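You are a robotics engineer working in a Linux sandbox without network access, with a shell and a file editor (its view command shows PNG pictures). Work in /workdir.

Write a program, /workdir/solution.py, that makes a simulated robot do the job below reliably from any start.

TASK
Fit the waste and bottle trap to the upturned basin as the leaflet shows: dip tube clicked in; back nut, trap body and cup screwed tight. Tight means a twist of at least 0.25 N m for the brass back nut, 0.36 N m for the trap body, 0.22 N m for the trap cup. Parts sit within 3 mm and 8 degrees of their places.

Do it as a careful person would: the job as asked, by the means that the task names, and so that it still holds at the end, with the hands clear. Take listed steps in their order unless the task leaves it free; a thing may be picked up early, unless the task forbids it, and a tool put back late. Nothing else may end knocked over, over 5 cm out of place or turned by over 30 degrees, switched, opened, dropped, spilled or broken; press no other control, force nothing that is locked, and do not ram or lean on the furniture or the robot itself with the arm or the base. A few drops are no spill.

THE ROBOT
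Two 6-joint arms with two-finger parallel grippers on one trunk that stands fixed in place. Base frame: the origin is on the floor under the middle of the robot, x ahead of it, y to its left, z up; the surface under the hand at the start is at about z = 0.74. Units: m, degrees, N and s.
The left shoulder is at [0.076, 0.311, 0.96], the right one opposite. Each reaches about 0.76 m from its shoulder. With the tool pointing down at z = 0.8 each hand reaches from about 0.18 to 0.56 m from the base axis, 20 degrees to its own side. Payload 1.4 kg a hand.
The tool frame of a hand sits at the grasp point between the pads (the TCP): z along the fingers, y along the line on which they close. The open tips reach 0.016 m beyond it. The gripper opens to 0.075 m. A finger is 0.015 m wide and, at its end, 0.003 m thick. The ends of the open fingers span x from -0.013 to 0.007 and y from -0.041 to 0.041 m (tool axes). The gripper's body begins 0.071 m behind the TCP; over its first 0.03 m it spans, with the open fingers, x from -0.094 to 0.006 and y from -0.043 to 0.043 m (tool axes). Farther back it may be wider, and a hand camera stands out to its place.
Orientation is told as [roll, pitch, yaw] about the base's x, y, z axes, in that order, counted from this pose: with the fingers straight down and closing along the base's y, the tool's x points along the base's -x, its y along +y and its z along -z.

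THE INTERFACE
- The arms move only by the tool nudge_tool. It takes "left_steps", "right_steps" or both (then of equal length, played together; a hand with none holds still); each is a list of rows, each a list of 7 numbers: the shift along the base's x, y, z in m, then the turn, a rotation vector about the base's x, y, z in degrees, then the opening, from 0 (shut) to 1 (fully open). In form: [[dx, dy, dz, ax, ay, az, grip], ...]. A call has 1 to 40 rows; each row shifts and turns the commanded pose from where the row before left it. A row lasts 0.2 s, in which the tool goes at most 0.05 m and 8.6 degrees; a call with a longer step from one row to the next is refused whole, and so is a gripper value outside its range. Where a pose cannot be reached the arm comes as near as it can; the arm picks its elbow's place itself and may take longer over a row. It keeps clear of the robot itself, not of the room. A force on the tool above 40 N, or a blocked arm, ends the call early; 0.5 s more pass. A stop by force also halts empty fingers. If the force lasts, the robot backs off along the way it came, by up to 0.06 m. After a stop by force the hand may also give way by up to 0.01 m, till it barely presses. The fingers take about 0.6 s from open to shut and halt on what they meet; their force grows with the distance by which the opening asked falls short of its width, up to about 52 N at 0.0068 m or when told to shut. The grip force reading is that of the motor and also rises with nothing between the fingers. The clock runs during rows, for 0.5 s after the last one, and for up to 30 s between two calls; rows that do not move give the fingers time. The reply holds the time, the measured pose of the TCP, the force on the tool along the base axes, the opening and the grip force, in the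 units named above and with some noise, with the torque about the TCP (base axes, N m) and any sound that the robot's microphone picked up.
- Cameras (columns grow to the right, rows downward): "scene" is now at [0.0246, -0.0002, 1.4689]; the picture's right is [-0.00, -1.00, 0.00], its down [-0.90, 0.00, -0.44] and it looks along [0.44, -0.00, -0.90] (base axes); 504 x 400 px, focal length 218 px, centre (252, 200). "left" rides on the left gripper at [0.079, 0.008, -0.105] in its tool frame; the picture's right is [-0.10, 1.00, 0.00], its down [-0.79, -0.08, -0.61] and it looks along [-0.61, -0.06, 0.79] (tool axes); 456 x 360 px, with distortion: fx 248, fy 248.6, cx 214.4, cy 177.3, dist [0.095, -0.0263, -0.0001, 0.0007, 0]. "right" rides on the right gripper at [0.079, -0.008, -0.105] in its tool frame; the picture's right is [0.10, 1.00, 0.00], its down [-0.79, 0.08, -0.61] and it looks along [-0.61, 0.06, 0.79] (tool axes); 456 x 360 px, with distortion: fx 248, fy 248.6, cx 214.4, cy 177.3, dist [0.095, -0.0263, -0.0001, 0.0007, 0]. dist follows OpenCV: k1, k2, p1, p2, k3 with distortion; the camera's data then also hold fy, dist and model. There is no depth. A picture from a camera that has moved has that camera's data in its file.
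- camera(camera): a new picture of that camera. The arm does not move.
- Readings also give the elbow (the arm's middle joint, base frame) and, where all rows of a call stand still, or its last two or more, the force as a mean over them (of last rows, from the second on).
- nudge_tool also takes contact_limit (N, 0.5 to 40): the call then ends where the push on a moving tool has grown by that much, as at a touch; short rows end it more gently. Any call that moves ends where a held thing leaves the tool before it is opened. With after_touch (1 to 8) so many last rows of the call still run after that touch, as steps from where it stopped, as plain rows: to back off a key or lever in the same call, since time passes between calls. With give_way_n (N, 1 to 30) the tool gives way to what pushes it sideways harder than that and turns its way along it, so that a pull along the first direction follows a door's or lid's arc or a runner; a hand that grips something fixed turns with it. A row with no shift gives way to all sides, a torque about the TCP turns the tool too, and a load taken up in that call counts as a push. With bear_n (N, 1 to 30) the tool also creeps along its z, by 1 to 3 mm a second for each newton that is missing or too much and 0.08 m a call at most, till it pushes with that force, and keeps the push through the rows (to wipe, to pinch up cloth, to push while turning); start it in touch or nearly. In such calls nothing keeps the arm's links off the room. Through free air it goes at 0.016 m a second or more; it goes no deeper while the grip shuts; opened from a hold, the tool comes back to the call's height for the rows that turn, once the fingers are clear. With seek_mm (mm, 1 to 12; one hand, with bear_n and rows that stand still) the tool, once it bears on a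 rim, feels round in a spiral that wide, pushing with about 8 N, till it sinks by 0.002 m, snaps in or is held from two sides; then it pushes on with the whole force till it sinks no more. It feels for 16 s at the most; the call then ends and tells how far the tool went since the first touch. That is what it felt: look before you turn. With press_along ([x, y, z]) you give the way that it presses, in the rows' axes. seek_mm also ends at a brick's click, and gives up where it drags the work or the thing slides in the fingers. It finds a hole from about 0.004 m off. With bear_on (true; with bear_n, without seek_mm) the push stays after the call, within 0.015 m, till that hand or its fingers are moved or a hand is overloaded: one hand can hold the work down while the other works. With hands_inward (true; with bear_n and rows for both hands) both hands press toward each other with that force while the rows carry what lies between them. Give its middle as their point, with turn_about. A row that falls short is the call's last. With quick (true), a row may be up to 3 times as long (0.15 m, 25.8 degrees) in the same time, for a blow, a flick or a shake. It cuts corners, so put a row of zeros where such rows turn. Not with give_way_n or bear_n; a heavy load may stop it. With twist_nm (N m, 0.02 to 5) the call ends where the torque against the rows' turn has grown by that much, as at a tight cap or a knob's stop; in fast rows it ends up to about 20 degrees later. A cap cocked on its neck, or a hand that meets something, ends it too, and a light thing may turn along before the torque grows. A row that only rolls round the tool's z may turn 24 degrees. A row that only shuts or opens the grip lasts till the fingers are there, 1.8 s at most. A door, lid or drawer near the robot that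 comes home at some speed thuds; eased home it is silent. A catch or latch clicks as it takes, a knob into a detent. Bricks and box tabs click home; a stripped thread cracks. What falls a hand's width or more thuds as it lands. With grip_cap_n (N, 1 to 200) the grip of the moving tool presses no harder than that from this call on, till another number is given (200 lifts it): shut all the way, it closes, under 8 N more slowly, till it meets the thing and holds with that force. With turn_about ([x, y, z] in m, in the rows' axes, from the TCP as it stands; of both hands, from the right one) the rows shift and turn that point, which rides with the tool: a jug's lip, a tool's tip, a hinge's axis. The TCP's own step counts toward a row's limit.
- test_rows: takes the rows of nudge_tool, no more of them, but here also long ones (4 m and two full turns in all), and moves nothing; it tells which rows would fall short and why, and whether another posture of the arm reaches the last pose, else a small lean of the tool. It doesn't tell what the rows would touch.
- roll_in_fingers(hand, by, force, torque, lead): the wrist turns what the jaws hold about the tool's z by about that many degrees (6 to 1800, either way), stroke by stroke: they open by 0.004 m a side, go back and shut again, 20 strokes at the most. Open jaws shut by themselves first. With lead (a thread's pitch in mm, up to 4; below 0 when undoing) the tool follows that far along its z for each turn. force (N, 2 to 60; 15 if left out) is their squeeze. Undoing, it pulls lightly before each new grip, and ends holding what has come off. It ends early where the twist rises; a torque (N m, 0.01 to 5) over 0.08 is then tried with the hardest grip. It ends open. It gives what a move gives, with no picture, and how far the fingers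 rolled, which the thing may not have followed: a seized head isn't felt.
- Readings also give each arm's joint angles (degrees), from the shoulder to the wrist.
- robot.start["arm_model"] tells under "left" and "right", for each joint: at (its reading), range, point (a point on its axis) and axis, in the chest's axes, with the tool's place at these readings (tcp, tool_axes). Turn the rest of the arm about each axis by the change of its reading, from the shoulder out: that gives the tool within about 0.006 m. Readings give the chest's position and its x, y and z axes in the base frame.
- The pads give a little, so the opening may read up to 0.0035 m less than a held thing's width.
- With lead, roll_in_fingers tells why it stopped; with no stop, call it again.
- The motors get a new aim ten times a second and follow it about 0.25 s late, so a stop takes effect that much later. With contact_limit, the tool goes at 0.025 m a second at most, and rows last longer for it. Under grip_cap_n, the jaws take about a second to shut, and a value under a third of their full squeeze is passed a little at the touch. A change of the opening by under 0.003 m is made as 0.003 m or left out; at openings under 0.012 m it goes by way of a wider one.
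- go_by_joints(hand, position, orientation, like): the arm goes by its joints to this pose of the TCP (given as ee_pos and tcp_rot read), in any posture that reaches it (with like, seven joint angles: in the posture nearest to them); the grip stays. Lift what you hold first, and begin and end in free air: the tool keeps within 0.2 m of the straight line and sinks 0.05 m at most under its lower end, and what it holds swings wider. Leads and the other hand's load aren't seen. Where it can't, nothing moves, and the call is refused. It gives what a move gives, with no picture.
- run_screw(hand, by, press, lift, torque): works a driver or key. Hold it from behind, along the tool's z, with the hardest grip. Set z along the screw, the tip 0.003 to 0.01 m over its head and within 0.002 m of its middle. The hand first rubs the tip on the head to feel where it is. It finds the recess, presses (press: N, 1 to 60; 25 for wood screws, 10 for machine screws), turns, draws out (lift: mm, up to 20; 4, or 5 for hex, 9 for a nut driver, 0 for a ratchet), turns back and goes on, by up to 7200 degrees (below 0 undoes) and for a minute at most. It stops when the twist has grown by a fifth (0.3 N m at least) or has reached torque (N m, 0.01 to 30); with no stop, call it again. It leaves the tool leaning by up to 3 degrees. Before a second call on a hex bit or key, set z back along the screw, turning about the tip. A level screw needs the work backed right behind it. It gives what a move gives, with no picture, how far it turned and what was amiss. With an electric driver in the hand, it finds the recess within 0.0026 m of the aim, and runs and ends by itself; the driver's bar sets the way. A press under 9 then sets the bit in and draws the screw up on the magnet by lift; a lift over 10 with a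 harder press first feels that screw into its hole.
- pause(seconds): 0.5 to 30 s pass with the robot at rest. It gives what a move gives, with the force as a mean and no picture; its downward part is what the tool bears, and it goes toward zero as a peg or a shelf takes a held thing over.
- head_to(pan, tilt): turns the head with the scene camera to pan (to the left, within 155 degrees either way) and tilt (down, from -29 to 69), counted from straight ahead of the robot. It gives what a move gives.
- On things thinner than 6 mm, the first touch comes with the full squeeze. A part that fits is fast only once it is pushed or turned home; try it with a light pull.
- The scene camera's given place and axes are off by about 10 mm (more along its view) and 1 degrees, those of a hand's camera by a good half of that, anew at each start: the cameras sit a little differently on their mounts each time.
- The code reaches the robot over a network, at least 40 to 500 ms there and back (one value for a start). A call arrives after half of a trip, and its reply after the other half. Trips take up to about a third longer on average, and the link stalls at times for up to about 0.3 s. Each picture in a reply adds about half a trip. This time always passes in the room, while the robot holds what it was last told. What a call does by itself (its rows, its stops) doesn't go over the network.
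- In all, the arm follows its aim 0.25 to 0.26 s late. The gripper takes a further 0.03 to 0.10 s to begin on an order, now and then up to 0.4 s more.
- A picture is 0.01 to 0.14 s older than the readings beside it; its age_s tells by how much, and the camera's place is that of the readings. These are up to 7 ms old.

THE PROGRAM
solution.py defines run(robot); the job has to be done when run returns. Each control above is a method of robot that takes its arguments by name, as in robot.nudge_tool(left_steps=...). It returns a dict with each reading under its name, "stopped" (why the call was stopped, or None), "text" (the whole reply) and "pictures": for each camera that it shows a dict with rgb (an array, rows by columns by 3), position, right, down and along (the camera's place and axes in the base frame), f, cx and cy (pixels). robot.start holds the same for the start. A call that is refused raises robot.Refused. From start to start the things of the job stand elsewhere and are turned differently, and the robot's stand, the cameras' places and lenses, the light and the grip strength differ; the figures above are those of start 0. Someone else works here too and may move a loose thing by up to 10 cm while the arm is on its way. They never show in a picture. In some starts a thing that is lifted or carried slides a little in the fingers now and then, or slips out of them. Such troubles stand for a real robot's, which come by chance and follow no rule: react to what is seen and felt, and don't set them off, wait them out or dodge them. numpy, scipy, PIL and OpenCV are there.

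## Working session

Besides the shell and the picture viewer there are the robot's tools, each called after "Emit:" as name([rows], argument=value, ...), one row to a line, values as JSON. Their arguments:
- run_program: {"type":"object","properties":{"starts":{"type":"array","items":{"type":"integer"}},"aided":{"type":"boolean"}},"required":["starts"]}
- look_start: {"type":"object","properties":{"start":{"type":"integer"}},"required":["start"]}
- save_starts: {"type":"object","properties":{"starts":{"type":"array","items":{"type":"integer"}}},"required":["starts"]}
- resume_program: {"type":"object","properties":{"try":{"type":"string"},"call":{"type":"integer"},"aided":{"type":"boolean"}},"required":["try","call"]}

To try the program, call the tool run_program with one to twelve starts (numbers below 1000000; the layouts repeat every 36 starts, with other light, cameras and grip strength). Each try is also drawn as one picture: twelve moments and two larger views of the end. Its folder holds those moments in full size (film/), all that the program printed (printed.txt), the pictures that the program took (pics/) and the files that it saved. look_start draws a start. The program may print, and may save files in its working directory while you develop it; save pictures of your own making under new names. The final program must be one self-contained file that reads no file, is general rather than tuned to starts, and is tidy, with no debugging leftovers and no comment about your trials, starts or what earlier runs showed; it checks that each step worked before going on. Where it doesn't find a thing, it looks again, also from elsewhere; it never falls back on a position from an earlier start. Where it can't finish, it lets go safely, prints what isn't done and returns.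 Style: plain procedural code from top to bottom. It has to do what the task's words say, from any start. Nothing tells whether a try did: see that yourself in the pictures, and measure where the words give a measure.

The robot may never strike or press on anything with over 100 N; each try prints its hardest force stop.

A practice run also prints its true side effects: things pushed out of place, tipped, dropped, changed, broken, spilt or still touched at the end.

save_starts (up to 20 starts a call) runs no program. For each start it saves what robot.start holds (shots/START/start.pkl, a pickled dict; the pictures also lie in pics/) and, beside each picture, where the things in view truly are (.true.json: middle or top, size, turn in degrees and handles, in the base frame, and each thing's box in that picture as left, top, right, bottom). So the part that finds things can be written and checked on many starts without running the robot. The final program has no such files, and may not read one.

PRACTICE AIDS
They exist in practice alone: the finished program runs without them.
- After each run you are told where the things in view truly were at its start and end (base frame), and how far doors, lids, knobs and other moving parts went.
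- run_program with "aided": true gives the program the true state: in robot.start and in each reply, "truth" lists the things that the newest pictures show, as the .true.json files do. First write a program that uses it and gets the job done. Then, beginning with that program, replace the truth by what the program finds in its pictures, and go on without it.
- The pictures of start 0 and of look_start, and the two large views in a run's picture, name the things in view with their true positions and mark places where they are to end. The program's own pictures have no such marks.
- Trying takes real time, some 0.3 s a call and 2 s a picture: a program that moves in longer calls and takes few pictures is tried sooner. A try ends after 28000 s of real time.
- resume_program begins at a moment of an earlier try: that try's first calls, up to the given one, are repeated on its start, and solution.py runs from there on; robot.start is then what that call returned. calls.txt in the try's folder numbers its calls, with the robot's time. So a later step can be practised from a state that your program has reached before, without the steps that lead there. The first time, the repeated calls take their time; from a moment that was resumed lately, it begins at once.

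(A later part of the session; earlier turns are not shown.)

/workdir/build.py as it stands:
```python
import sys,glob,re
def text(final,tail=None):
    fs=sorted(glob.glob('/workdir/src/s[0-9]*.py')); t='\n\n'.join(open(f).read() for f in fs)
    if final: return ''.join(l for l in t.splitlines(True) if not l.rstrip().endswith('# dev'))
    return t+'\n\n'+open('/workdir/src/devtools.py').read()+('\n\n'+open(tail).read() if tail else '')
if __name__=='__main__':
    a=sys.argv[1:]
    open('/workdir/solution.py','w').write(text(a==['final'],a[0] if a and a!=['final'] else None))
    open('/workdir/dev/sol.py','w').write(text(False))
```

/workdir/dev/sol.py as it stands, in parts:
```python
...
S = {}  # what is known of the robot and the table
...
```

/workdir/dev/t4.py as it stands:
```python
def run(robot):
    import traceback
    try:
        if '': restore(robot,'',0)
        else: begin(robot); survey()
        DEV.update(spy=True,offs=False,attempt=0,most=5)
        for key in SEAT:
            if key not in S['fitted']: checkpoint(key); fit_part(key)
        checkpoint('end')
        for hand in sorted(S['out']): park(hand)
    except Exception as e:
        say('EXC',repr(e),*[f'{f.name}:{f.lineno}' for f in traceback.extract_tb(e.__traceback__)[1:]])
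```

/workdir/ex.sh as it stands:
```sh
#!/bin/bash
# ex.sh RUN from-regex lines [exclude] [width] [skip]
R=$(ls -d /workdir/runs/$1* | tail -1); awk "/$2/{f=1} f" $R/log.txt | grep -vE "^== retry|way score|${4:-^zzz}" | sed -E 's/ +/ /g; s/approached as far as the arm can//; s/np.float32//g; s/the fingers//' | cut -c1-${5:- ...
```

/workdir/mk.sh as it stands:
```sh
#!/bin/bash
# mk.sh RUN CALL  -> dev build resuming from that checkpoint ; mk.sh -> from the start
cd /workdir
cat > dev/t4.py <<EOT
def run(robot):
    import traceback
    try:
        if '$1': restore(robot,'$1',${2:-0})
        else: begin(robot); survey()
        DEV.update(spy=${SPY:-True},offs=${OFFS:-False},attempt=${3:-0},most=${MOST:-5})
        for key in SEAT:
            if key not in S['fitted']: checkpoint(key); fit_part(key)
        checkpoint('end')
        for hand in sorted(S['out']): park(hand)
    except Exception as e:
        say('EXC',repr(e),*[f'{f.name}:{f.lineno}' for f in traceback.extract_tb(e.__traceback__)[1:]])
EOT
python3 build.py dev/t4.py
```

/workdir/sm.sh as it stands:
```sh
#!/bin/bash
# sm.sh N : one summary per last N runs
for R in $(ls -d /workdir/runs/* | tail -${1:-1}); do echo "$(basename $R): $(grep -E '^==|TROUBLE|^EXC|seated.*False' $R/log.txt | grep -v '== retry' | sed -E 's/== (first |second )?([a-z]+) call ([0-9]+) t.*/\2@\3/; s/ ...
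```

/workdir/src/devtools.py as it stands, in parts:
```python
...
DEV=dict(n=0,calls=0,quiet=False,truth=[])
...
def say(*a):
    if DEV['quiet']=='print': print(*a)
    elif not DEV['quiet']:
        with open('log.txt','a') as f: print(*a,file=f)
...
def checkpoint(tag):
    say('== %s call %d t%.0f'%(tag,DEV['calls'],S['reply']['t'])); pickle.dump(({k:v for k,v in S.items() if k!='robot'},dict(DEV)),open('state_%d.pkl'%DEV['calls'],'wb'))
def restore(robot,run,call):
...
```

```bash
cd /workdir; cat src/s7_fit.py
```

```text
# ---------------------------------------------------------------- fitting

THREAD_START = dict(nut=0.8545, body=0.8685, cup=0.93)
PITCH = 0.0024
TIGHT = dict(nut=0.25, body=0.36, cup=0.22)
TWIST_AIM = dict(nut=0.5, body=0.6, cup=0.42)


def sight_stack(view, span):
    """Find the waste's axis again: by its bore, or by the last part that is screwed to it."""
    key = next((key for key in ('body', 'nut') if key in S['fitted']), None)
    if not key:
        return sight_waste(view, span)
    (c, A), close, middle = S['things'][key], span < CLOSE, HEIGHT[key] * 0.8
    poses = [(c, A @ yawed(yaw)) for yaw in ((0,) if span < 0.05 else (0, -20, 20))]
    others = [(SHAPE[kind(k)], *S['things'][k]) for k in ['waste', *S['fitted']] if k not in (key, 'tube')]
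    fit = locate(view, key, poses, span, (0.015, [1.5, 1.5, 5], 0.0007 if close else 0.006), others,
                 SHAPE['trap' if 'tube' in S['fitted'] else key])
    found = fit['match'] > 0.35 and fit['seen'] > 30
    if found:
        trust = 0 if close else (fit['match'] + 0.3) * min(1, fit['seen'] / 80)
        note_axis(view, fit['c'] + fit['A'][:, 2] * middle, SEAT[key] + middle, trust, fit['A'][:, 2])
        S['things'][key] = S['things'][key][0], yawed(yaw_of(fit['A'][:, 0]))
    say('  stack', view['n'], '%.2f %d' % (fit['match'], fit['seen']), mm(S['things'][key][0] - c), 'raw', mm(fit['c'] - c), 'lean %.1f' % lean_of(fit['A'][:, 2]))  # dev
    return found


def find_stack_again(hand):
    say(' find stack again')  # dev
    for reach, side in ((0.26, 0), (0.26, 50), (0.3, -50)):
        view = look_at(hand, S['things']['waste'][0], reach, side, 30)
        if view and sight_stack(without_load(view), 0.12):
            return
    raise RuntimeError('the waste was not found again')


def without_load(view):
    if view['hand'] not in S['held']:
        return view
    _, c, A = S['held'][view['hand']]
    covered = shadow(view, held_shape(view['hand']), view['p'] + view['R'] @ c, view['R'] @ A)
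    return dict(view, free=view['free'] * (1 - cv2.dilate(covered, np.ones((5, 5)))))


def viewpoint(hand, heading):
    """A pose close over the stack from which the camera sees its top past the held part."""
    key, c, A = S['held'][hand]
    shifts = np.stack(combine(np.arange(-0.07, 0.021, 0.01), np.arange(-0.06, 0.061, 0.015), np.arange(0.024, 0.07, 0.01)), 1)
    p, R = tool_over((c, A), on_axis(TOP[key]) + shifts @ yawed(heading).T, heading)
    R, spokes = np.tile(R, (len(p), 1, 1)), yawed(np.arange(0, 360, 30))[..., 0]
    rims = [(0.029, 0.93), (0.029, 0.9)] if 'body' in S['fitted'] else [(0.017, WASTE_TOP)]
    target = (np.vstack([on_axis(z) + r * spokes for r, z in rims]) - p[:, None]) @ R[0]
    eye, axes = S['mount'][hand]
    sight_lines = eye + (target - eye)[..., None, :] * np.linspace(0.3, 0.98, 50)[:, None]
    hidden = distance(held_shape(hand), c, A, sight_lines).min(-1) < 0.002
    v = (target - eye) @ axes.T
    hidden |= (v[..., 1] / v[..., 2] < -0.62) | (abs(target[..., 1]) > width(hand) / 2) & (v[..., 1] / v[..., 2] > -0.15)
    slant = lean_of(unit(target.mean(1) - eye) @ R[0].T)
    cost = 20 * hidden.mean(1) + 30 * np.linalg.norm(shifts, axis=1) + 0.15 * (slant - 52).clip(0)
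    best = (cost + posture_cost(hand, p, R, (0,))).argmin()
    say('    viewpoint', mm(shifts[best]), 'hidden %.2f slant %.0f' % (hidden[best].mean(), slant[best])) if key in ('body', 'tube', 'blue', 'cup') else None  # dev
    return p[best], R[best]


def insist_on_grasp(hand):
    if not sits_firmly(hand):
        raise RuntimeError(f'the {S["held"][hand][0]} has slid in the fingers')


def aim(hand):
    """Hold the part over the stack and see both in one picture. Gives the heading at which to set it on."""
    for _ in range(5):
        before = S['things']['waste'][0]
        heading = bearing(hand, before) + HEADING
        move_to(hand, *viewpoint(hand, heading))
        view = look(hand)
        tipped = check_held(hand, view)
        insist_on_grasp(hand)
        if not sight_stack(without_load(view), 0.025):
            find_stack_again(hand)
        elif apart(before, S['things']['waste'][0]) < 0.008 and tipped < 8:
            return heading
    raise RuntimeError('the waste does not stay where it is seen')


def tips_below(hand):
    """How far the fingertips reach below the foot of the part they hold."""
    tips = in_room(finger_points(width(hand)), *pose(hand))[:, 2].min()
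    return max(0, held_pose(hand)[0][2] - tips)


def over_axis(hand, heading, height, inward=0.0):
    """The tool pose and the point at which the held part's foot is on the axis at this height.

    After a miss it is a little nearer or farther: that is what a picture tells least well.
    """
    inward += (0, -0.002, 0.002, 0, -0.0035, 0.0035)[S['misses'] % 6]
    foot = on_axis(height) - inward * yawed(heading)[:, 0]
    return *tool_over(S['held'][hand][1:], foot, heading), foot


def look_closely(hand):
    """With the part right over the stack, one picture tells best how the two stand to each other."""
    view = look(hand)
    say('    truly', true_rel(kind(S['held'][hand][0]), held_pose(hand)[0][2])) if DEV['truth'] else None  # dev
    check_held(hand, view)
    sight_stack(without_load(view), 0.007)


def line_up(hand, heading, height, straight=0.0, inward=0.0):
    p, R, foot = over_axis(hand, heading, height, inward)
    come_to(hand, p, R, foot, straight, 0.6 * stroke(hand, p + UP * 0.009, R, foot, max(0, straight - 0.009)), 0.0025)
    for _ in range(2):
        look_closely(hand)
        insist_on_grasp(hand)
        p, R, foot = over_axis(hand, heading, height, inward)
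        off = np.linalg.norm(held_pose(hand)[0] - foot)
        come_to(hand, p, R, foot, straight, S['line']['bias'], 0.0008)
        if off < 0.004:
            break
    spy(hand, 'lined')  # dev


def missed(how):
    S['misses'] += 1
    raise RuntimeError(how)


def lower(hand, depth, degrees=10):
    """Carry the held part down the axis; where it does not go, take it back up."""
    spiral(hand, degrees, depth)
    say('    lowered, held up %.1f w %.1f' % (held_up_by(hand) * 1e3, width(hand) * 1e3)) if held_up_by(hand) > 0.002 else None  # dev
    if held_up_by(hand) > 0.0035:
        missed(f'the {S["held"][hand][0]} does not go down')


def round_out(hand, depth):
    """Lower a ring that is pressed oval, gently, till what it goes over has made it round."""
    steps = int(depth / 0.005) + 1
    for _ in range(steps):
        lower(hand, depth / steps, 2)
    if width(hand) < 0.054:
        missed(f'the {S["held"][hand][0]} did not go over')


def passes_step(hand, key):
    """Carry a part down past the step in the stack. Where it does not go, it is taken back up to where it was."""
    lowest = max(STEP[key] - 0.01, SEAT[key] - 0.001 + tips_below(hand))
    depth = held_pose(hand)[0][2] - held_up_by(hand) - on_axis(min(lowest, STEP[key] - 0.007))[2]
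    spiral(hand, 12, depth)
    spy(hand, 'step %.1f tips %.1f' % (held_up_by(hand) * 1e3, tips_below(hand) * 1e3))  # dev
    tipped, (c, A) = check_held(hand), held_pose(hand)
    if c[2] < on_axis((lowest + STEP[key]) / 2)[2] and max(tipped, lean_of(A[:, 2])) < 10:
        return True
    spiral(hand, -12, -depth)
    return False


def ease_over(hand, key):
    """Work a part past the step with short strokes: taken off the stack, a soft ring would fall out of the fingers."""
    heading = bearing(hand, on_axis(0)) + HEADING
    for _ in range(12):
        look_closely(hand)
        insist_on_grasp(hand)
        height = STEP[key] + np.clip(tips_below(hand) + 0.001, 0.005, 0.008)
        if lean_of(held_pose(hand)[1][:, 2]) > 8:
            go(hand, *over_axis(hand, heading, height)[:2], step=0.0015)
        come_to(hand, *over_axis(hand, heading, height, 0.001 * (key == 'blue')), 0, S['line']['bias'], 0.0008, 0.2)
        spy(hand, 'lined')  # dev
        if passes_step(hand, key):
            return
        S['misses'] += 1
    raise RuntimeError(f'the {key} does not go down')


def slide_on(hand, key):
    """Washers, the collar and the blue ring are carried all the way down: dropped, they would jam."""
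    name, fresh = kind(key), not is_threaded(hand)
    if fresh:
        heading, under = aim(hand), tips_below(hand)
        line_up(hand, heading, TOP[key] + under + 0.004)
        (round_out if name in SQUEEZED else lower)(hand, under + (0.018 if name == 'blue' else 0.013))
    if name == 'blue':
        set_grip(hand, SQUEEZED[name], 45)
    if name == 'blue' or not (fresh and passes_step(hand, key)):
        ease_over(hand, key)
    rest = held_pose(hand)[0][2] - tips_below(hand) - on_axis(SEAT[key] + 0.001)[2]
    if rest > 0.001:
        spiral(hand, 10, rest)
    spy(hand, 'down')  # dev
    let_go(hand, 0.07)


def lay_red(hand):
    """The red washer is laid on the waste's top, then pushed to the middle with the fingers."""
    heading = aim(hand)
    _, c, A = S['held'][hand]
    tilt = np.degrees(np.arctan2(-A[0, 2], -A[2, 2]))
    line_up(hand, heading, WASTE_TOP + tips_below(hand) + 0.004)
    spiral(hand, 0, 0.0035)
    let_go(hand, 0.01)
    centre_red(hand, tilt)


def centre_red(hand, tilt):
    S['grip'][hand], foot = 1.0, on_axis(SEAT['red'])
    spy(hand, 'red', 'red')  # dev
    for side in (1, -1):
        headings = bearing(hand, foot) + side * np.arange(45, 0, -5)
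        p, R = pinch_pose('red', foot, headings, tilt, -0.007)
        best = (posture_cost(hand, p, R, (0, 0.03)).clip(0, 99) + np.arange(len(p)) / 2).argmin()
        go(hand, p[best] + UP * 0.03, R[best])
        come_to(hand, p[best], R[best], foot, 0.01, 0.6 * stroke(hand, p[best] + UP * 0.014, R[best], foot), 0.0015)
        set_grip(hand, 0, 6, 12)
        say('    pinched %.1f' % (width(hand) * 1e3))  # dev
        set_grip(hand, OPEN)
        lift(hand, 0.03)


def click_tube(hand):
    line_up(hand, aim(hand), TOP['tube'] + 0.005)
    lower(hand, TOP['tube'] - STEP['tube'])
    if not passes_step(hand, 'tube'):
        ease_over(hand, 'tube')
    for force in (14, 20, 26, 32):
        spiral(hand, 0, 0.001, force)
        say('    push', force, S['reply'][hand + '_contact_force'], '%.1f' % (held_up_by(hand) * 1e3), mm(held_pose(hand)[0] - on_axis(SEAT['tube'])))  # dev
        if 'snap' in S['heard'] or 'click' in S['heard']:
            spiral(hand, 0, -0.002)
            return let_go(hand, 0.05)
    spiral(hand, 0, -0.002)
    missed('the tube did not click in')


def start_thread(hand, key):
    """Set a threaded part on its thread and turn it, pressing, till a light pull does not lift it."""
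    heading = aim(hand)
    height = WASTE_TOP + 0.003 if key != 'cup' else THREAD_START[key] + 0.004
    line_up(hand, heading, height, 0.01 * (key == 'cup'))
    spiral(hand, 12, height - THREAD_START[key] + 0.001, 2)
    spy(hand, 'on %.1f' % (held_up_by(hand) * 1e3))  # dev
    line, turns = S['line'], np.arange(5, 66, 5)
    free = np.min([ease(hand, *helix(line['p'], line['R'], line['axis'], -turns, rise)) for rise in (0, 0.04)], 0) > 5
    spiral(hand, 5 * max(2, np.cumprod(free).sum()), 0.0005, 5)
    spy(hand, 'turned')  # dev
    down, pull = held_pose(hand)[0][2], 0.011 + max(0, held_up_by(hand))
    spiral(hand, 0, -pull)
    check_held(hand)
    say('    pulled up %.1f of %.1f' % ((held_pose(hand)[0][2] - down) * 1e3, pull * 1e3))  # dev
    if held_pose(hand)[0][2] - down > 0.0065:
        missed(f'the {key} did not catch its thread')
    S['foot'] = THREAD_START[key] - 0.0005
    spiral(hand, 0, pull - 0.002)
    let_go(hand, 0.04)
    S['things'][key] = on_axis(S['foot']), yawed(yaw_of(S['things'][key][1][:, 0]))


def screwing_posture(key):
    """The hand and tilt that give long strokes round the axis, with the first and the last heading."""
    foot, found = on_axis(SEAT[key]), []
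    for hand in SIDE:
        headings = bearing(hand, foot) + np.arange(85, -86, -5)
        for tilt in range(5, 56, 5):
            p, R = pinch_pose(key, foot, headings, tilt, TIPS[key][0])
            good = np.min([ease(hand, p + UP * rise, R) for rise in (0, 0.045)], 0) > 5
            good &= room(hand, solve(hand, p, R), hand_points(OPEN), [key, 'waste', *S['fitted']])[0] > 0.012
            first, last = 17 - np.cumprod(good[17::-1]).sum() + 1, 17 + np.cumprod(good[17:]).sum() - 1
            span = headings[first] - headings[last]
            if span >= 75:
                cost = (150 - min(span, 150)) / 12 + ((tilt - 15) / 10) ** 2 + 2 * (hand not in S['out'])
                degrees = (120 if span >= 135 else 60) if key == 'nut' else min(120, span - 20)
                end = (headings[first] + headings[last] - degrees) / 2 + min(5, (span - degrees) / 2 - 2)
                found.append((cost, hand, tilt, end + degrees, end))
    if not found:
        raise RuntimeError(f'no hand can turn the {key}')
    say(' screwing', key, '%.1f %s tilt %d from %d to %d' % min(found))  # dev
    return min(found)[1:]


def sight_screwed(view, key, close):
    """Follow a part that is on its thread: where its axis is, and how it is turned."""
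    c, A = S['things'][key]
    poses = [(on_axis(S['foot']), A @ yawed(yaw)) for yaw in ((0, -15, 15) if SYMMETRY[key] else (0,))]
    fit = locate(view, key, poses, 0.012 if close else 0.025, (0.006, [1, 1, 6], 0.001 if close else 0.005), stack())
    say('    sight', view['n'], '%.2f' % fit['match'], mm(fit['c'] - c), 'z %.1f' % (S['foot'] * 1e3), true_rel(key, c[2])) if DEV.get('offs') or fit['match'] < 0.45 or np.linalg.norm(fit['c'] - c) > 0.0025 else None  # dev
    if fit['match'] > 0.3:
        middle = middle_of(key, fit['c'], fit['A'])
        note_axis(view, middle, S['foot'] + HEIGHT[key] / 2, 0 if close else fit['match'] + 0.3)
        S['things'][key] = on_axis(S['foot']), yawed(yaw_of(fit['A'][:, 0]))
    return fit['match'] > 0.3


def regrasp(hand, key, tilt, heading, bias):
    """Come down round a part on the axis and shut the fingers on it; higher, if they meet its wider foot."""
    for _ in range(5):
        c = S['things'][key][0]
        p, R = pinch_pose(key, c, heading, tilt, TIPS[key][0] + 0.001 + S['higher'])
        come_to(hand, p, R, c, HEIGHT[key] - TIPS[key][0], bias, 0.0018)
        bias = S['line']['bias']
        if not sight_screwed(look(hand), key, True):
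            lift(hand, 0.05)
            find_stack_again(hand)
            S['things'][key] = on_axis(S['foot']), S['things'][key][1]
        elif np.linalg.norm((S['things'][key][0] - c) * [1, 1, 1.5]) < 0.003:
            S['line'].update(axis=S['things'][key][0], p=p + S['things'][key][0] - c)
            if close_on(hand, key, ACROSS[key]):
                return bias
            S['higher'] = min(S['higher'] + 0.001, 0.003)
    raise RuntimeError(f'the fingers keep missing the {key}')


def tighten(hand, key, free):
    """Inch on while the twist rises. free is what it reads on the running thread."""
    set_grip(hand, 0, 45)
    twists = []
    for step in range(12):
        spiral(hand, 2.5, 0)
        twists.append(twist(hand) - free)
        if twists[-1] > TWIST_AIM[key] or step >= 5 and twists[-1] < 0.15:
            break
    say('    twist', 'free %.2f' % free, *['%.2f' % t for t in twists])  # dev
    return twists[-1] > 1.4 * TIGHT[key]


def turn_on(hand, key, last, free, press):
    """Turn a held part as far as that heading, in stages so that the basin is not dragged round. True once it is tight."""
    while (left := wrap(heading_of(S['line']['R']) - last)) > 3:
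        degrees = left / np.ceil(left / 21)
        through = spiral(hand, degrees, PITCH * degrees / 360, press, twist_nm=0.3, rest=0)
        usual = np.median(free[-12:]) if len(free) > 2 else 0.12
        if through and twist(hand) < usual + 0.15:
            free.append(twist(hand))
        elif tighten(hand, key, usual):
            return True
        elif not through:
            break
    return False


def screw(key):
    hand, tilt, first, last = screwing_posture(key)
    S['grip'][hand], bias, free, turned = opening_for(ACROSS[key]) / OPEN, None, [], 0
    while turned < 6 * 360:
        c, A = S['things'][key]
        heading = first - ((first + 10 - yaw_of(A[:, 0]) - 30) % 60 - 10) * (key == 'nut')
        p, R = pinch_pose(key, c, heading, tilt, TIPS[key][0])
        if bias is None:
            move_to(hand, p + UP * 0.04, R)
            sight_screwed(look(hand), key, False)
            p, R = pinch_pose(key, S['things'][key][0], heading, tilt, TIPS[key][0])
            bias = 0.6 * stroke(hand, p + UP * 0.015, R, c)
        else:
            back = np.linspace(0, 1, 16)[1:]
            follow(hand, solve(hand, *helix(*pose(hand), c, back * (heading - heading_of(pose(hand)[1])), (back * 0.08).clip(0, 0.02))), rest=0)
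        bias = regrasp(hand, key, tilt, heading, bias)
        c, A = held_pose(hand)
        began = heading_of(pose(hand)[1])
        tight = turn_on(hand, key, last, free, 3 * (turned == 0))
        degrees = wrap(began - heading_of(pose(hand)[1]))
        turned += max(degrees, 20)
        let_go(hand, 0)
        S['foot'] = max(SEAT[key], S['foot'] - PITCH * degrees / 360)
        S['things'][key] = on_axis(S['foot']), yawed(yaw_of(A[:, 0]) - degrees)
        if tight:
            say('  tight after %d z %.1f' % (turned, c[2] * 1e3), 'free', np.percentile(free or [0], [5, 50, 95]).round(2), 'higher', S['higher'])  # dev
            return lift(hand, 0.05)
    S['foot'] = None
    doubt(key)
    raise RuntimeError(f'the {key} does not come tight')


def sits_at(key, level):
    """Look whether a part sits straight on the axis with its foot at this height."""
    name = kind(key)
    for hand, side in zip(sorted(S['out']) * 3, (50, -45, 0)):
        view = look_at(hand, on_axis(level + HEIGHT[name]), 0.15, side, 50)
        if not view:
            continue
        view, poses = without_load(view), [(on_axis(level), yawed(yaw)) for yaw in range(0, SYMMETRY[name] or 1, 15)]
        fit = locate(view, name, poses, 0.012, (0.008, 5, 0.006), stack(key))
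        covered = cv2.dilate(shadow(view, SHAPE[name], fit['c'], fit['A']), np.ones((3, 3))) * (name in ('body', 'tube'))
        c = fit['c']
        if key != 'cup' and sight_stack(dict(view, free=view['free'] * (1 - covered)), 0.015):
            c = placed(view)['p'] + placed(view)['R'] @ view['R'].T @ (c - view['p'])
        off = c - on_axis(level)
        good = fit['match'] > 0.3 and colour_fits(view, name, fit) and abs(off[2]) < 0.004 and lean_of(fit['A'][:, 2]) < 8
        say(' seated', key, view['n'], good, '%.2f' % fit['match'], mm(off), 'lean %.1f' % lean_of(fit['A'][:, 2]), true_rel(name, level), fit.get('dbg2') if not good else '')  # dev
        if good:
            S['things'][key] = on_axis(level), yawed(yaw_of(fit['A'][:, 0]))
            return True
    return False
```

```bash
cd /workdir; SPY=False ./mk.sh 078_start12 453 1
```

```text
(no output)
```

Emit:
resume_program(try="078_start12", call=453, aided=true)

```text
start 12: the program ran to its end; ended at 2343 s after 401 calls; force stops 0; side effects: none; picture: runs/079_start12/film.png
truly, at the start (base frame, m): upturned steel basin middle [0.471, 0.047, 0.806], turned -91.0 degrees; thick rubber washer middle [0.485, 0.479, 0.757], turned -125.0 degrees; grey overflow collar middle [0.362, -0.313, 0.75], turned -155.0 degrees; thick rubber washer middle [0.383, 0.331, 0.757], turned -125.0 degrees; white plastic washer middle [0.434, 0.405, 0.755], turned -125.0 degrees; small red washer middle [0.481, 0.311, 0.755], turned -125.0 degrees; blue sealing ring middle [0.538, 0.394, 0.756], turned -125.0 degrees; brass back nut middle [0.552, -0.231, 0.745], turned -140.0 degrees; trap body middle [0.271, 0.102, 0.766], turned -99.0 degrees; grey dip tube middle [0.688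, -0.299, 0.756], turned -11.0 degrees; trap cup middle [0.436, -0.175, 0.764], turned 101.0 degrees; blue taped plastic pipe middle [0.418, -0.565, 0.792], turned -90.0 degrees; red taped copper pipe middle [0.418, -0.615, 0.792], turned -90.0 degrees; washer board middle [0.472, 0.379, 0.747], turned -125.0 degrees; long plastic pipe middle [0.482, -0.615, 0.804], turned -90.0 degrees; grey blanking plug middle [0.418, -0.665, 0.769], turned -90.0 degrees
truly, at the end (base frame, m): upturned steel basin middle [0.469, 0.047, 0.806], turned -92.0 degrees; grey overflow collar middle [0.461, 0.039, 0.826], turned -136.0 degrees; blue sealing ring middle [0.469, 0.047, 0.92], turned 159.0 degrees; trap body middle [0.456, 0.04, 0.895], turned -154.0 degrees; trap cup middle [0.469, 0.047, 0.945], turned 118.0 degrees; blue taped plastic pipe middle [0.418, -0.565, 0.792], turned -90.0 degrees; red taped copper pipe middle [0.418, -0.615, 0.792], turned -90.0 degrees; long copper pipe middle [0.482, -0.565, 0.804], turned -90.0 degrees; grey blanking plug middle [0.418, -0.665, 0.769], turned -90.0 degrees; long plastic pipe middle [0.482, -0.615, 0.804], turned -90.0 degrees; washer board middle [0.471, 0.379, 0.747], turned -125.0 degrees; pipe stand middle [0.45, -0.64, 0.753], turned -90.0 degrees
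```

```bash
cd /workdir; ./sm.sh 1; ./ex.sh 079_start12 'find again' 22; SPY=False ./mk.sh 078_start13 176 1
```

```text
079_start12: body@453 tube@621 blue@675 cup@707 end@853 
 find again body [322.3 -125.9 788.7]
 seen 2 body 0.84 0.99 raw z 756.5 lean 38.2 [301.7 -106.3 756.5] {off -8 3 -0 y11/12}
 plan body left cost 1/0 tilt 42 hd 7
 seen 3 body 0.77 0.99 raw z 757.7 lean 38.5 [306.1 -114.0 757.7] {off -4 -4 1 y11/11}
 seen 4 body 0.71 1.00 raw z 757.5 lean 38.5 [307.7 -112.1 757.5] {off -2 -2 1 y11/11}
 held 5 0.76 [0.3 1.1 -0.7] tip 0.7 w 50.9 
 viewpoint [0.0 60.0 24.0] hidden 0.00 slant 39
 held 6 0.61 [-0.0 0.1 0.1] tip 0.1 w 50.9 
 stack 6 0.64 49 [-1.6 -0.8 -0.7] raw [-1.6 -1.0 -1.7] lean 0.1
 truly {5 12 910 t0 y58}
 held 7 0.67 [0.0 -0.0 0.1] tip 0.1 w 50.9 
 stack 7 0.54 47 [2.0 -1.2 1.6] raw [2.0 -1.2 1.6] lean 0.3
 held 8 0.74 [-1.4 0.5 3.1] tip 1.7 w 50.9 
 pulled up -0.2 of 11.0
 screwing body 3.5 left tilt 25 from 23 to -76
 sight 9 0.63 [-1.9 0.1 -3.1] z 868.0 {13 -5 903 t0 y-17}
 twist free 0.15 0.28 0.45 0.67
 tight after 1208 z 860.1 free [0.12 0.15 0.18] higher 0.0
 stack 23 0.55 9 [0.0 0.0 0.0] raw [8.3 4.8 -2.6] lean 1.0
 seated body 23 True 0.64 [-0.4 0.0 -0.6] lean 0.6 {-12 -6 895 t0 y-152} 
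== tube call 621 t1706
 plan tube right cost 42/33 tilt 52 hd -89 -> [320.0 -120.0] up
```

Emit:
resume_program(try="078_start13", call=176, aided=true)

```text
start 13: the program ran to its end; ended at 994 s after 137 calls; force stops 0; side effects: none; picture: runs/080_start13/film.png
truly, at the start (base frame, m): upturned steel basin middle [0.466, 0.077, 0.806], turned -90.0 degrees; thick rubber washer middle [0.397, 0.525, 0.757], turned -97.0 degrees; grey overflow collar middle [0.761, -0.135, 0.75], turned 5.0 degrees; thick rubber washer middle [0.375, 0.347, 0.757], turned -97.0 degrees; white plastic washer middle [0.386, 0.436, 0.755], turned -97.0 degrees; small red washer middle [0.471, 0.375, 0.755], turned -97.0 degrees; blue sealing ring middle [0.484, 0.474, 0.756], turned -97.0 degrees; brass back nut middle [0.512, -0.286, 0.745], turned 165.0 degrees; trap body middle [0.532, -0.166, 0.766], turned 165.0 degrees; grey dip tube middle [0.267, -0.191, 0.756], turned 25.0 degrees; trap cup middle [0.448, -0.381, 0.764], turned 148.0 degrees; blue taped plastic pipe middle [0.418, -0.515, 0.792], turned -90.0 degrees; long copper pipe middle [0.482, -0.515, 0.804], turned -90.0 degrees; long plastic pipe middle [0.482, -0.565, 0.804], turned -90.0 degrees; grey blanking plug middle [0.418, -0.615, 0.769], turned -90.0 degrees; pipe stand middle [0.45, -0.59, 0.753], turned -90.0 degrees
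truly, at the end (base frame, m): upturned steel basin middle [0.463, 0.078, 0.806], turned -90.0 degrees; thick rubber washer middle [0.462, 0.078, 0.839], turned 157.0 degrees; grey overflow collar middle [0.473, 0.078, 0.826], turned 0.0 degrees; thick rubber washer middle [0.462, 0.078, 0.813], turned 158.0 degrees; white plastic washer middle [0.462, 0.078, 0.843], turned 170.0 degrees; small red washer middle [0.471, 0.375, 0.755], turned -97.0 degrees; blue sealing ring middle [0.484, 0.474, 0.756], turned -97.0 degrees; brass back nut middle [0.506, 0.071, 0.837], turned 128.0 degrees; trap body middle [0.532, -0.166, 0.766], turned 165.0 degrees; grey dip tube middle [0.267, -0.191, 0.756], turned 25.0 degrees; trap cup middle [0.448, -0.381, 0.764], turned 148.0 degrees; washer board middle [0.432, 0.43, 0.747], turned -97.0 degrees; trap leaflet middle [0.719, 0.352, 0.873], turned -88.0 degrees
```

```bash
cd /workdir; ./sm.sh 1; ./ex.sh 080_start13 'find again' 22; grep -c . runs/080_start13/log.txt; ./ex.sh 079_start12 '== tube' 60 'held|stack|truly|viewpoint' 110; awk '/^def recognise\(/{f=1;print;next} f&&/^def /{exit} f' src/s4_find.py
```

```text
080_start13: nut@176 3x<unseated> <nut was not found> EXC RuntimeError('the nut was not found') fit_part:2278 try_part:2256 take:1754 reach_over:1659 find_again:1801 
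 find again nut [468.1 73.9 853.7]
 nothing 4 at [463.2 78.7 847.3] 0.48 0.60 False
 nothing 4 at [463.2 78.7 809.8] 0.33 0.54 False
 nothing 5 at [463.2 78.7 847.3] 0.46 0.51 False
 nothing 5 at [463.2 78.7 809.8] 0.36 0.54 False
 nothing 6 at [463.2 78.7 847.3] 0.58 0.60 False
 nothing 6 at [463.2 78.7 809.8] 0.32 0.57 False
 nothing 7 at [463.2 78.7 847.3] 0.44 0.59 False
 nothing 7 at [463.2 78.7 809.8] 0.48 0.49 False
 nothing 8 at [463.2 78.7 847.3] 0.49 0.60 False
 nothing 8 at [463.2 78.7 809.8] 0.27 0.57 False
 nothing 9 at [463.2 78.7 847.3] 0.57 0.60 False
 nothing 9 at [463.2 78.7 809.8] 0.78 0.38 False
 nothing 11 at [628.0 160.0 740.0] 0.55 0.58 False
 nothing 12 at [412.0 -496.0 740.0] 0.29 0.36 False
 nothing 13 at [640.0 -388.0 740.0] 0.29 0.45 False
 nothing 14 at [476.0 -496.0 740.0] 0.33 0.41 False
 nothing 15 at [633.2 78.7 740.0] 0.36 0.59 False
 nothing 16 at [548.2 225.9 740.0] 0.41 0.60 False
 nothing 17 at [378.2 225.9 740.0] 0.37 0.60 False
 nothing 18 at [293.2 78.7 740.0] 0.29 0.60 False
 nothing 19 at [378.2 -68.5 740.0] 0.37 0.58 False
77
== tube call 621 t1706
 plan tube right cost 42/33 tilt 52 hd -89 -> [320.0 -120.0] up
 seen 24 tube 0.81 0.94 raw z 755.4 lean 89.8 [683.3 -338.8 755.4] {off -2 0 0 y-11/86}
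 seen 25 tube 0.35 0.95 raw z 743.9 lean 88.0 [659.6 -346.4 743.9] {off -5 7 0 y176/84}
 plan tube left cost 4/0 tilt 35 hd -1
 seen 28 tube 0.78 1.00 raw z 740.7 lean 0.8 [321.2 -134.0 740.2] {off -6 -4 0 y148/-60}
 seen 29 tube 0.78 0.99 raw z 740.4 lean 0.6 [323.1 -131.9 740.1] {off -4 -2 0 y148/-59}
 push 14 [-2.1, -0.1, 17.0] -6.3 [-4.2 0.1 -5.9]
 push 20 [3.6, -4.3, 15.9] -7.4 [-6.5 2.1 -8.0]
 !! c670 heard: snap
 push 26 [2.0, -3.9, 28.0] -15.0 [-8.9 2.0 -16.7]
 seated tube 34 True 0.64 [-3.4 -1.0 -0.1] lean 2.7 {0 0 916 t0 y173} 
== blue call 675 t1902
 plan blue left cost 2/0 tilt 25 hd 38
 seen 35 blue 0.95 1.00 raw z 753.3 lean 0.7 [523.8 406.9 753.6] {off -14 13 -0 y-125/50}
 seen 36 blue 0.96 1.00 raw z 753.7 lean 0.4 [523.8 408.2 753.9] {off -14 14 -0 y-125/50}
 seated blue 42 True 0.65 [-0.4 0.3 0.1] lean 0.6 {0 0 920 t0 y162} 
== cup call 707 t1978
 plan cup left cost 4/0 tilt 35 hd 2
 seen 43 cup 0.72 1.00 raw z 741.4 lean 0.5 [432.9 -175.3 740.6] {off -3 -0 1 y101/-49}
 seen 44 cup 0.74 1.00 raw z 741.3 lean 0.5 [433.7 -172.7 740.6] {off -2 2 1 y101/-49}
 pulled up 2.0 of 11.0
 screwing cup 4.3 left tilt 25 from 18 to -71
 twist free 0.12 0.37 0.55
 tight after 1017 z 922.4 free [0.09 0.12 0.16] higher 0.0
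 seated cup 62 True 0.74 [-0.5 -0.2 -0.9] lean 0.9 {0 0 945 t0 y118} 
== end call 853 t2337
def recognise(view, choices, span, others=()):
    """Which of these parts, each with its possible poses, is in the picture. Notes where it is."""
    found, table = [], read_table(view)
    for key, poses in choices.items():
        name = kind(key)
        seen = table if name in LOOSE else view
        fit = locate(seen, name, poses, span, (0.02, 6, 0.014), others)
        if is_perched(name, fit['c'], fit['A']):
            spins = [(fit['c'], fit['A'] @ yawed(spin)) for spin in range(0, SYMMETRY[name] or 1, 15)]
            fit = locate(seen, name, spins, 0.008, (0.01, 6, 0.006), others)
        middle = middle_of(name, fit['c'], fit['A'])
        known = any(np.linalg.norm((middle - middle_of(kind(k), *S['things'][k])) * [1, 1, 3]) < 0.03
                    for k in S['things'] if kind(k) in HEIGHT and (k not in S['fitted'] or kind(k) == name))
        known |= sum(apart(fit['c'], place) < 0.015 for place in S['mirages']) > 1
        sure = not is_perched(name, fit['c'], fit['A']) or fit['match'] > 0.42 and is_borne(name, fit['c'], fit['A'])
        if believable(seen, name, fit) and sure and not known:
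            found.append((fit['match'] + fit['agreement'], key, fit))
    say('  nothing', view['n'], 'at', mm(poses[0][0]), '%.2f %.2f' % (fit['match'], fit['agreement']), known) if not found else None  # dev
    if found:
        note_place(view, *max(found, key=lambda f: f[0])[1:])
    return bool(found)
```

```bash
cd /workdir; for r in 078_start8 078_start9 078_start12 078_start13 079_start12; do echo $r $(ls -l --time-style=+%T runs/$r/ | awk '{print $6}' | sort | sed -n '2p;$p') $(ls runs/$r/v*.pkl | wc -l); done; ls runs/078_start8 | grep -v '^v[0-9]' | head -30; du -sh runs; df -h . | tail -1; tail -3 runs/078_start8/calls.txt | cut -c1-200; nproc
```

```text
078_start8 00:00:00 09:11:16 141
078_start9 00:00:00 08:57:42 94
078_start12 00:00:00 09:12:07 193
078_start13 00:00:00 08:58:55 105
079_start12 00:00:00 09:41:28 62
calls.txt
film
film.png
fits.pkl
log.txt
pics
printed.txt
solution.py
state_121.pkl
state_144.pkl
state_328.pkl
state_367.pkl
state_38.pkl
state_551.pkl
state_590.pkl
state_625.pkl
state_69.pkl
state_763.pkl
state_92.pkl
strokes.pkl
11G	runs
/dev/vda        252G   12G   70G  15% /
762 2006.4 s nudge_tool
763 2006.6 s camera
764 2014.7 s nudge_tool
2
```

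```bash
cd /workdir; sed -n '/^def likely_places/,$p' src/s4_find.py
```

```text
def likely_places():
    """Places where the head sees something small that is not yet known, the likeliest first."""
    taken = from_above(unexplained(), 0.012)
    score = np.minimum(ring_mean(taken, 0, 0.032), 0.6) - 0.8 * ring_mean(taken, 0.055, 0.075) + 0.1 * ring_mean(taken, 0, 0.04)
    score *= np.where(S['clutter'][1][0] > 0, 1, 0.5) * (S['edge'] > 0)
    score *= (np.minimum(*[apart(GRID, shoulder) for shoulder in SHOULDER.values()]) < 0.78) & (abs(GRID[..., 1]) < 0.7)
    places = []
    while score.max() > 0.1 and len(places) < 12:
        places.append(GRID.reshape(-1, 3)[score.argmax()] + UP * 0.012)
        say('  likely', mm(places[-1][:2]), '%.2f' % score.max()) if DEV['quiet'] else None  # dev
        score[apart(GRID, places[-1]) < 0.055] = 0
    return places


def nearer_hands(p):
    return sorted(SIDE, key=lambda hand: apart(p, SHOULDER[hand]))


def lying_at(name, middle, yaw, side=1):
    """The pose of a long part on its side. side: 1 with the trap body's outlet to the left of its axis, else -1."""
    z = yawed(yaw)[:, 0]
    x = np.cross(UP, z) * side
    A = turn(z * side * np.radians(DROOP[name])) @ np.c_[x, np.cross(z, x), z]
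    return at_height(middle, TABLE + AXIS_HEIGHT[name]) - z * HEIGHT[name] / 2, A


def laid_flat(name, c, A):
    """The resting pose on the table that is nearest to this one."""
    if is_lying(name, A):
        return lying_at(name, middle_of(name, c, A), yaw_of(A[:, 2]), -1 if A[2, 1] < 0 else 1)
    return at_height(c, TABLE), yawed(yaw_of(A[:, 0]))


def ways_to_rest(name, place):
    """Poses in which a part may be laid out on the table or the board."""
    if name in ('body', 'tube'):
        return [lying_at(name, place, yaw) for yaw in range(0, 180 if name == 'tube' else 360, 15)]
    return [(at_height(place, level_at(place)), yawed(yaw)) for yaw in range(0, SYMMETRY[name] or 1, 20)]


def ways_to_fall(name, place):
    """Poses in which a part may have come to rest at this place and height: any side up, or leaning on something."""
    yaws, tipped = range(0, 360, 15), lambda degrees: turn([0, np.radians(degrees), 0])
    turns = [yawed(yaw) for yaw in range(0, SYMMETRY[name] or 1, 20)]
    if name == 'body':
        turns += [lying_at(name, place, yaw, side)[1] for yaw in yaws for side in (1, -1)]
        turns += [yawed(yaw) @ tipped(lean) for yaw in yaws for lean in (35, 157, 180)]
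    elif name in DROOP:
        turns += [lying_at(name, place, yaw)[1] for yaw in yaws] + [tipped(180)] * (name == 'cup')
    else:
        turns += [yawed(yaw) @ tipped(lean) @ yawed(spin) for lean, step in ((18, 60), (36, 36), (54, 30), (75, 24))
                  for yaw in range(0, 360, step) for spin in dict(nut=(0, 30), collar=(0, 90, 180, 270)).get(name, (0,))]
    middles = [(place - A[:, 2] * HEIGHT[name] / 2, A) for A in turns]
    return [(c + UP * (place[2] - part_points(name, c, A)[:, 2].min()), A) for c, A in middles]


def ways_to_hang(key):
    """Poses in which a part may have stuck on the waste."""
    name = kind(key)
    leans = [np.eye(3)] + [turn(np.radians(lean) * v) for lean in (12, 26, 42) for v in yawed(np.arange(0, 360, 60))[..., 0]]
    return [(on_axis(z), B @ yawed(yaw)) for z in (SEAT[key] + 0.003, TOP[key] - 0.012)
            for B in leans[:7 if SYMMETRY[name] else None] for yaw in range(0, SYMMETRY[name] or 1, 30)]


def is_perched(name, c, A):
    """Whether a part lies otherwise than flat on the table or the board."""
    lean = angle_between(A[:, 2], UP)
    return lean > 10 and not (name in DROOP and 70 < lean < 110) or apart(c, S['things']['basin'][0]) < 0.115


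def is_borne(name, c, A):
    """Whether a part in this pose rests on something, neither sunk into it nor afloat."""
    X = part_points(name, c, A)[:, :3]
    gaps = [distance(SHAPE[kind(key)], *S['things'][key], X) for key in S['things']]
    return -0.012 < np.min([gap_to_ground(X), *gaps]) < 0.016


def middle_of(name, c, A):
    return c + A[..., 2] * HEIGHT[name] / 2


def is_lying(name, A):
    return name in DROOP and lean_of(A[:, 2]) > 50


def colour_fits(view, name, fit):
    """Whether the pixels that a fit covers have the part's colour."""
    core = (shadow(view, fit['shape'], fit['c'], fit['A']) > 0) & (view['free'] > 0)
    if core.sum() < 30:
        return False
    around = (cv2.dilate(core.astype(np.uint8), np.ones((15, 15))) > core) & (view['free'] > 0)
    tan, light = [np.median(v[core]) - np.median(v[around]) for v in (view['warm'] - view['cool'], view['light'])]
    fit['dbg2'] = tan, light  # dev
    return dict(nut=tan > 0.3, rubber=light < -0.1, white=light > -0.05, blue=tan < -0.2, red=True).get(name, tan < 0.3)


def believable(view, name, fit):
    return fit['match'] > 0.3 and fit['agreement'] > 0.55 and fit['seen'] > 25 and colour_fits(view, name, fit)


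def level_at(place):
    """The height at which a thing rests there: on the table, or on the rails of the board."""
    c, A = S['board']
    return RAIL_TOP if (abs((place - c) @ A)[:2] < BOARD).all() else TABLE


def note_place(view, key, fit):
    """Take a fit as the place of a resting part, and learn about the arm from it."""
    name, c, A = kind(key), fit['c'], fit['A']
    label, trust = f'{key} {S["visit"]}', fit['match'] + 0.3
    if is_perched(name, c, A):
        S['things'][key] = c, A
    elif is_lying(name, A):
        middle = learn(view, label, middle_of(name, c, A), TABLE + AXIS_HEIGHT[name], trust)
        A = placed(view)['R'] @ view['R'].T @ A
        S['things'][key] = laid_flat(name, middle - A[:, 2] * HEIGHT[name] / 2, A)
    else:
        c = learn(view, label, c, level_at(c), trust, A[:, 2])
        S['things'][key] = c, yawed(yaw_of(placed(view)['R'] @ view['R'].T @ A[:, 0]))
    say('  seen', view['n'], key, '%.2f %.2f' % (fit['match'], fit['agreement']), 'raw z %.1f lean %.1f' % (fit['c'][2] * 1e3, lean_of(fit['A'][:, 2])), mm(c), true_off(key))  # dev


def move_board(shift, Y=np.eye(3), but=None):
    middle, axes = S['board']
    for key, (c, A) in S['things'].items():
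        if key in ON_BOARD and key != but and level_at(c) == RAIL_TOP:
            S['things'][key] = middle + shift + Y @ (c - middle), Y @ A
    S['board'] = middle + shift, Y @ axes


def sight(view, key, span):
    """Find a resting part again, near its last place and about as it was turned."""
    name, (c, A) = kind(key), S['things'][key]
    view = read_table(view) if name in LOOSE else view
    middle, turns = middle_of(name, c, A), (0, -15, 15) if SYMMETRY[name] or is_lying(name, A) else (0,)
    poses = [helix(c, A, middle, degrees, 0) for degrees in turns]
    fit = locate(view, name, poses, span, (0.015, 4, span / 2), stack())
    if fit['match'] < 0.55 and span < 0.03:
        wide = locate(view, name, poses, 0.03, (0.015, 4, 0.015), stack())
        fit = wide if wide['match'] > fit['match'] + 0.08 else fit
    if not believable(view, name, fit):
        say('  NOT seen', view['n'], key, '%.2f %.2f' % (fit['match'], fit['agreement']), fit.get('dbg2'), true_off(key))  # dev
        return False
    note_place(view, key, fit)
    shift = at_height(S['things'][key][0] - c, 0)
    if key in ON_BOARD and level_at(c) == RAIL_TOP and np.linalg.norm(shift) < 0.03:
        move_board(shift, but=key)
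    return True


def recognise(view, choices, span, others=()):
    """Which of these parts, each with its possible poses, is in the picture. Notes where it is."""
    found, table = [], read_table(view)
    for key, poses in choices.items():
        name = kind(key)
        seen = table if name in LOOSE else view
        fit = locate(seen, name, poses, span, (0.02, 6, 0.014), others)
        if is_perched(name, fit['c'], fit['A']):
            spins = [(fit['c'], fit['A'] @ yawed(spin)) for spin in range(0, SYMMETRY[name] or 1, 15)]
            fit = locate(seen, name, spins, 0.008, (0.01, 6, 0.006), others)
        middle = middle_of(name, fit['c'], fit['A'])
        known = any(np.linalg.norm((middle - middle_of(kind(k), *S['things'][k])) * [1, 1, 3]) < 0.03
                    for k in S['things'] if kind(k) in HEIGHT and (k not in S['fitted'] or kind(k) == name))
        known |= sum(apart(fit['c'], place) < 0.015 for place in S['mirages']) > 1
        sure = not is_perched(name, fit['c'], fit['A']) or fit['match'] > 0.42 and is_borne(name, fit['c'], fit['A'])
        if believable(seen, name, fit) and sure and not known:
            found.append((fit['match'] + fit['agreement'], key, fit))
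    say('  nothing', view['n'], 'at', mm(poses[0][0]), '%.2f %.2f' % (fit['match'], fit['agreement']), known) if not found else None  # dev
    if found:
        note_place(view, *max(found, key=lambda f: f[0])[1:])
    return bool(found)


def view_of(place, reach):
    for hand in nearer_hands(place):
        view = look_at(hand, place, reach)
        if view:
            return view


def on_axis(z):
    """The point of the waste's axis at this height, allowing for how high the waste was last seen to be."""
    return S['things']['waste'][0] + UP * np.asarray(z - WASTE_TOP)[..., None]


def stack(but=None):
    """The shapes of the waste and of what is fitted on it."""
    return [(SHAPE[kind(key)], *S['things'][key]) for key in ['waste', *S['fitted']] if key != but]


def set_axis(c):
    """The waste is here, and with it the basin and all that is fitted."""
    shift = c - S['things']['waste'][0]
    for key in ['basin', 'waste', *S['fitted']]:
        S['things'][key] = S['things'][key][0] + shift, S['things'][key][1]


def note_axis(view, point, level, trust, normal=None):
    """Take a sighting of a point on the waste's axis. Without trust it only moves the axis, and teaches nothing."""
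    expected = at_height(S['things']['waste'][0], level)
    if np.linalg.norm(np.cross(unit(point - view['eye']), expected - view['eye'])) > 0.012 and S['surveyed']:
        S['touched'] += 1
    if trust:
        point = learn(view, f'waste {S["touched"]}', point, level, trust, normal)
    set_axis(point + UP * (WASTE_TOP - level))


def sight_waste(view, span):
    """Find the waste's axis by its bore. Within a short span its distance is taken as known, and its outline will do."""
    close, (c, A) = span < CLOSE, S['things']['waste']
    fit = find_bore(view, c, span, 0.00005 if close else 0.02)
    found = fit['match'] > 0.45 and abs(fit['c'][2] - WASTE_TOP) < 0.035
    if close and not found:
        fit = dict(locate(view, 'waste', [(c, A)], span, ([0.005, 0.005, 0.0015], 0.7, 0.0007), stack('waste')), whole=0)
        found = fit['match'] > 0.3
    if found:
        note_axis(view, fit['c'], WASTE_TOP, 0 if close else max(0.3, fit['whole'] ** 2))
    say('  waste', view['n'], view['hand'], '%.2f %.2f' % (fit['match'], fit['whole']), mm(S['things']['waste'][0] - c), 'z %.1f raw %.1f' % (S['things']['waste'][0][2] * 1e3, fit['c'][2] * 1e3), 'b %.2f' % S['errors'][view['hand']][12])  # dev
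    return found


def survey():
    """Find everything, and learn how far each arm is from where it reads to be."""
    for tilt in (55, 48, 62):
        overview(tilt)
        if find_basin_and_board():
            break
    else:
        raise RuntimeError('the basin and the washer board were not found')
    map_clutter()
    places, from_head, seen = likely_places(), S['things']['waste'][0], 0
    for hand in SIDE:
        for reach, side, slant in ((0.22, 0, 25), (0.15, 60, 45), (0.15, -60, 45), (0.14, 0, 50)):
            view = look_at(hand, S['things']['waste'][0], reach, side, slant)
            seen += bool(view and sight_waste(view, 0.06 if reach > 0.2 else 0.03))
    if seen < 2:
        raise RuntimeError('the waste was not found')
    S['surveyed'] = True
    shift = S['head shift'] = at_height(S['things']['waste'][0] - from_head, 0)
    S['head']['eye'] = S['head']['eye'] + shift
    move_board(shift)
    for place in places[:len(LOOSE) + 1]:
        missing = [key for key in LOOSE if key not in S['things']]
        view = missing and view_of(place + shift, 0.22)
        if view:
            recognise(view, {key: ways_to_rest(key, place + shift) for key in missing}, 0.04)
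    for key in LOOSE:
        if key not in S['things']:
            find_again(key)
    map_clutter()
```

```bash
cd /workdir; python3 - <<'E'
import sys; sys.path.insert(0,'dev'); from ed import *
sub('devtools.py',"say('== %s call %d t%.0f'%(tag,DEV['calls'],S['reply']['t']))","say('== %s call %d t%.0f'%(tag,DEV['calls'],S['reply']['t']),time.strftime('%H:%M'),'cpu %.0f'%time.process_time())")
E
rm -rf runs/0[0-5]*_start*/v*.pkl; SPY=False MOST=6 ./mk.sh
```

```text
(no output)
```

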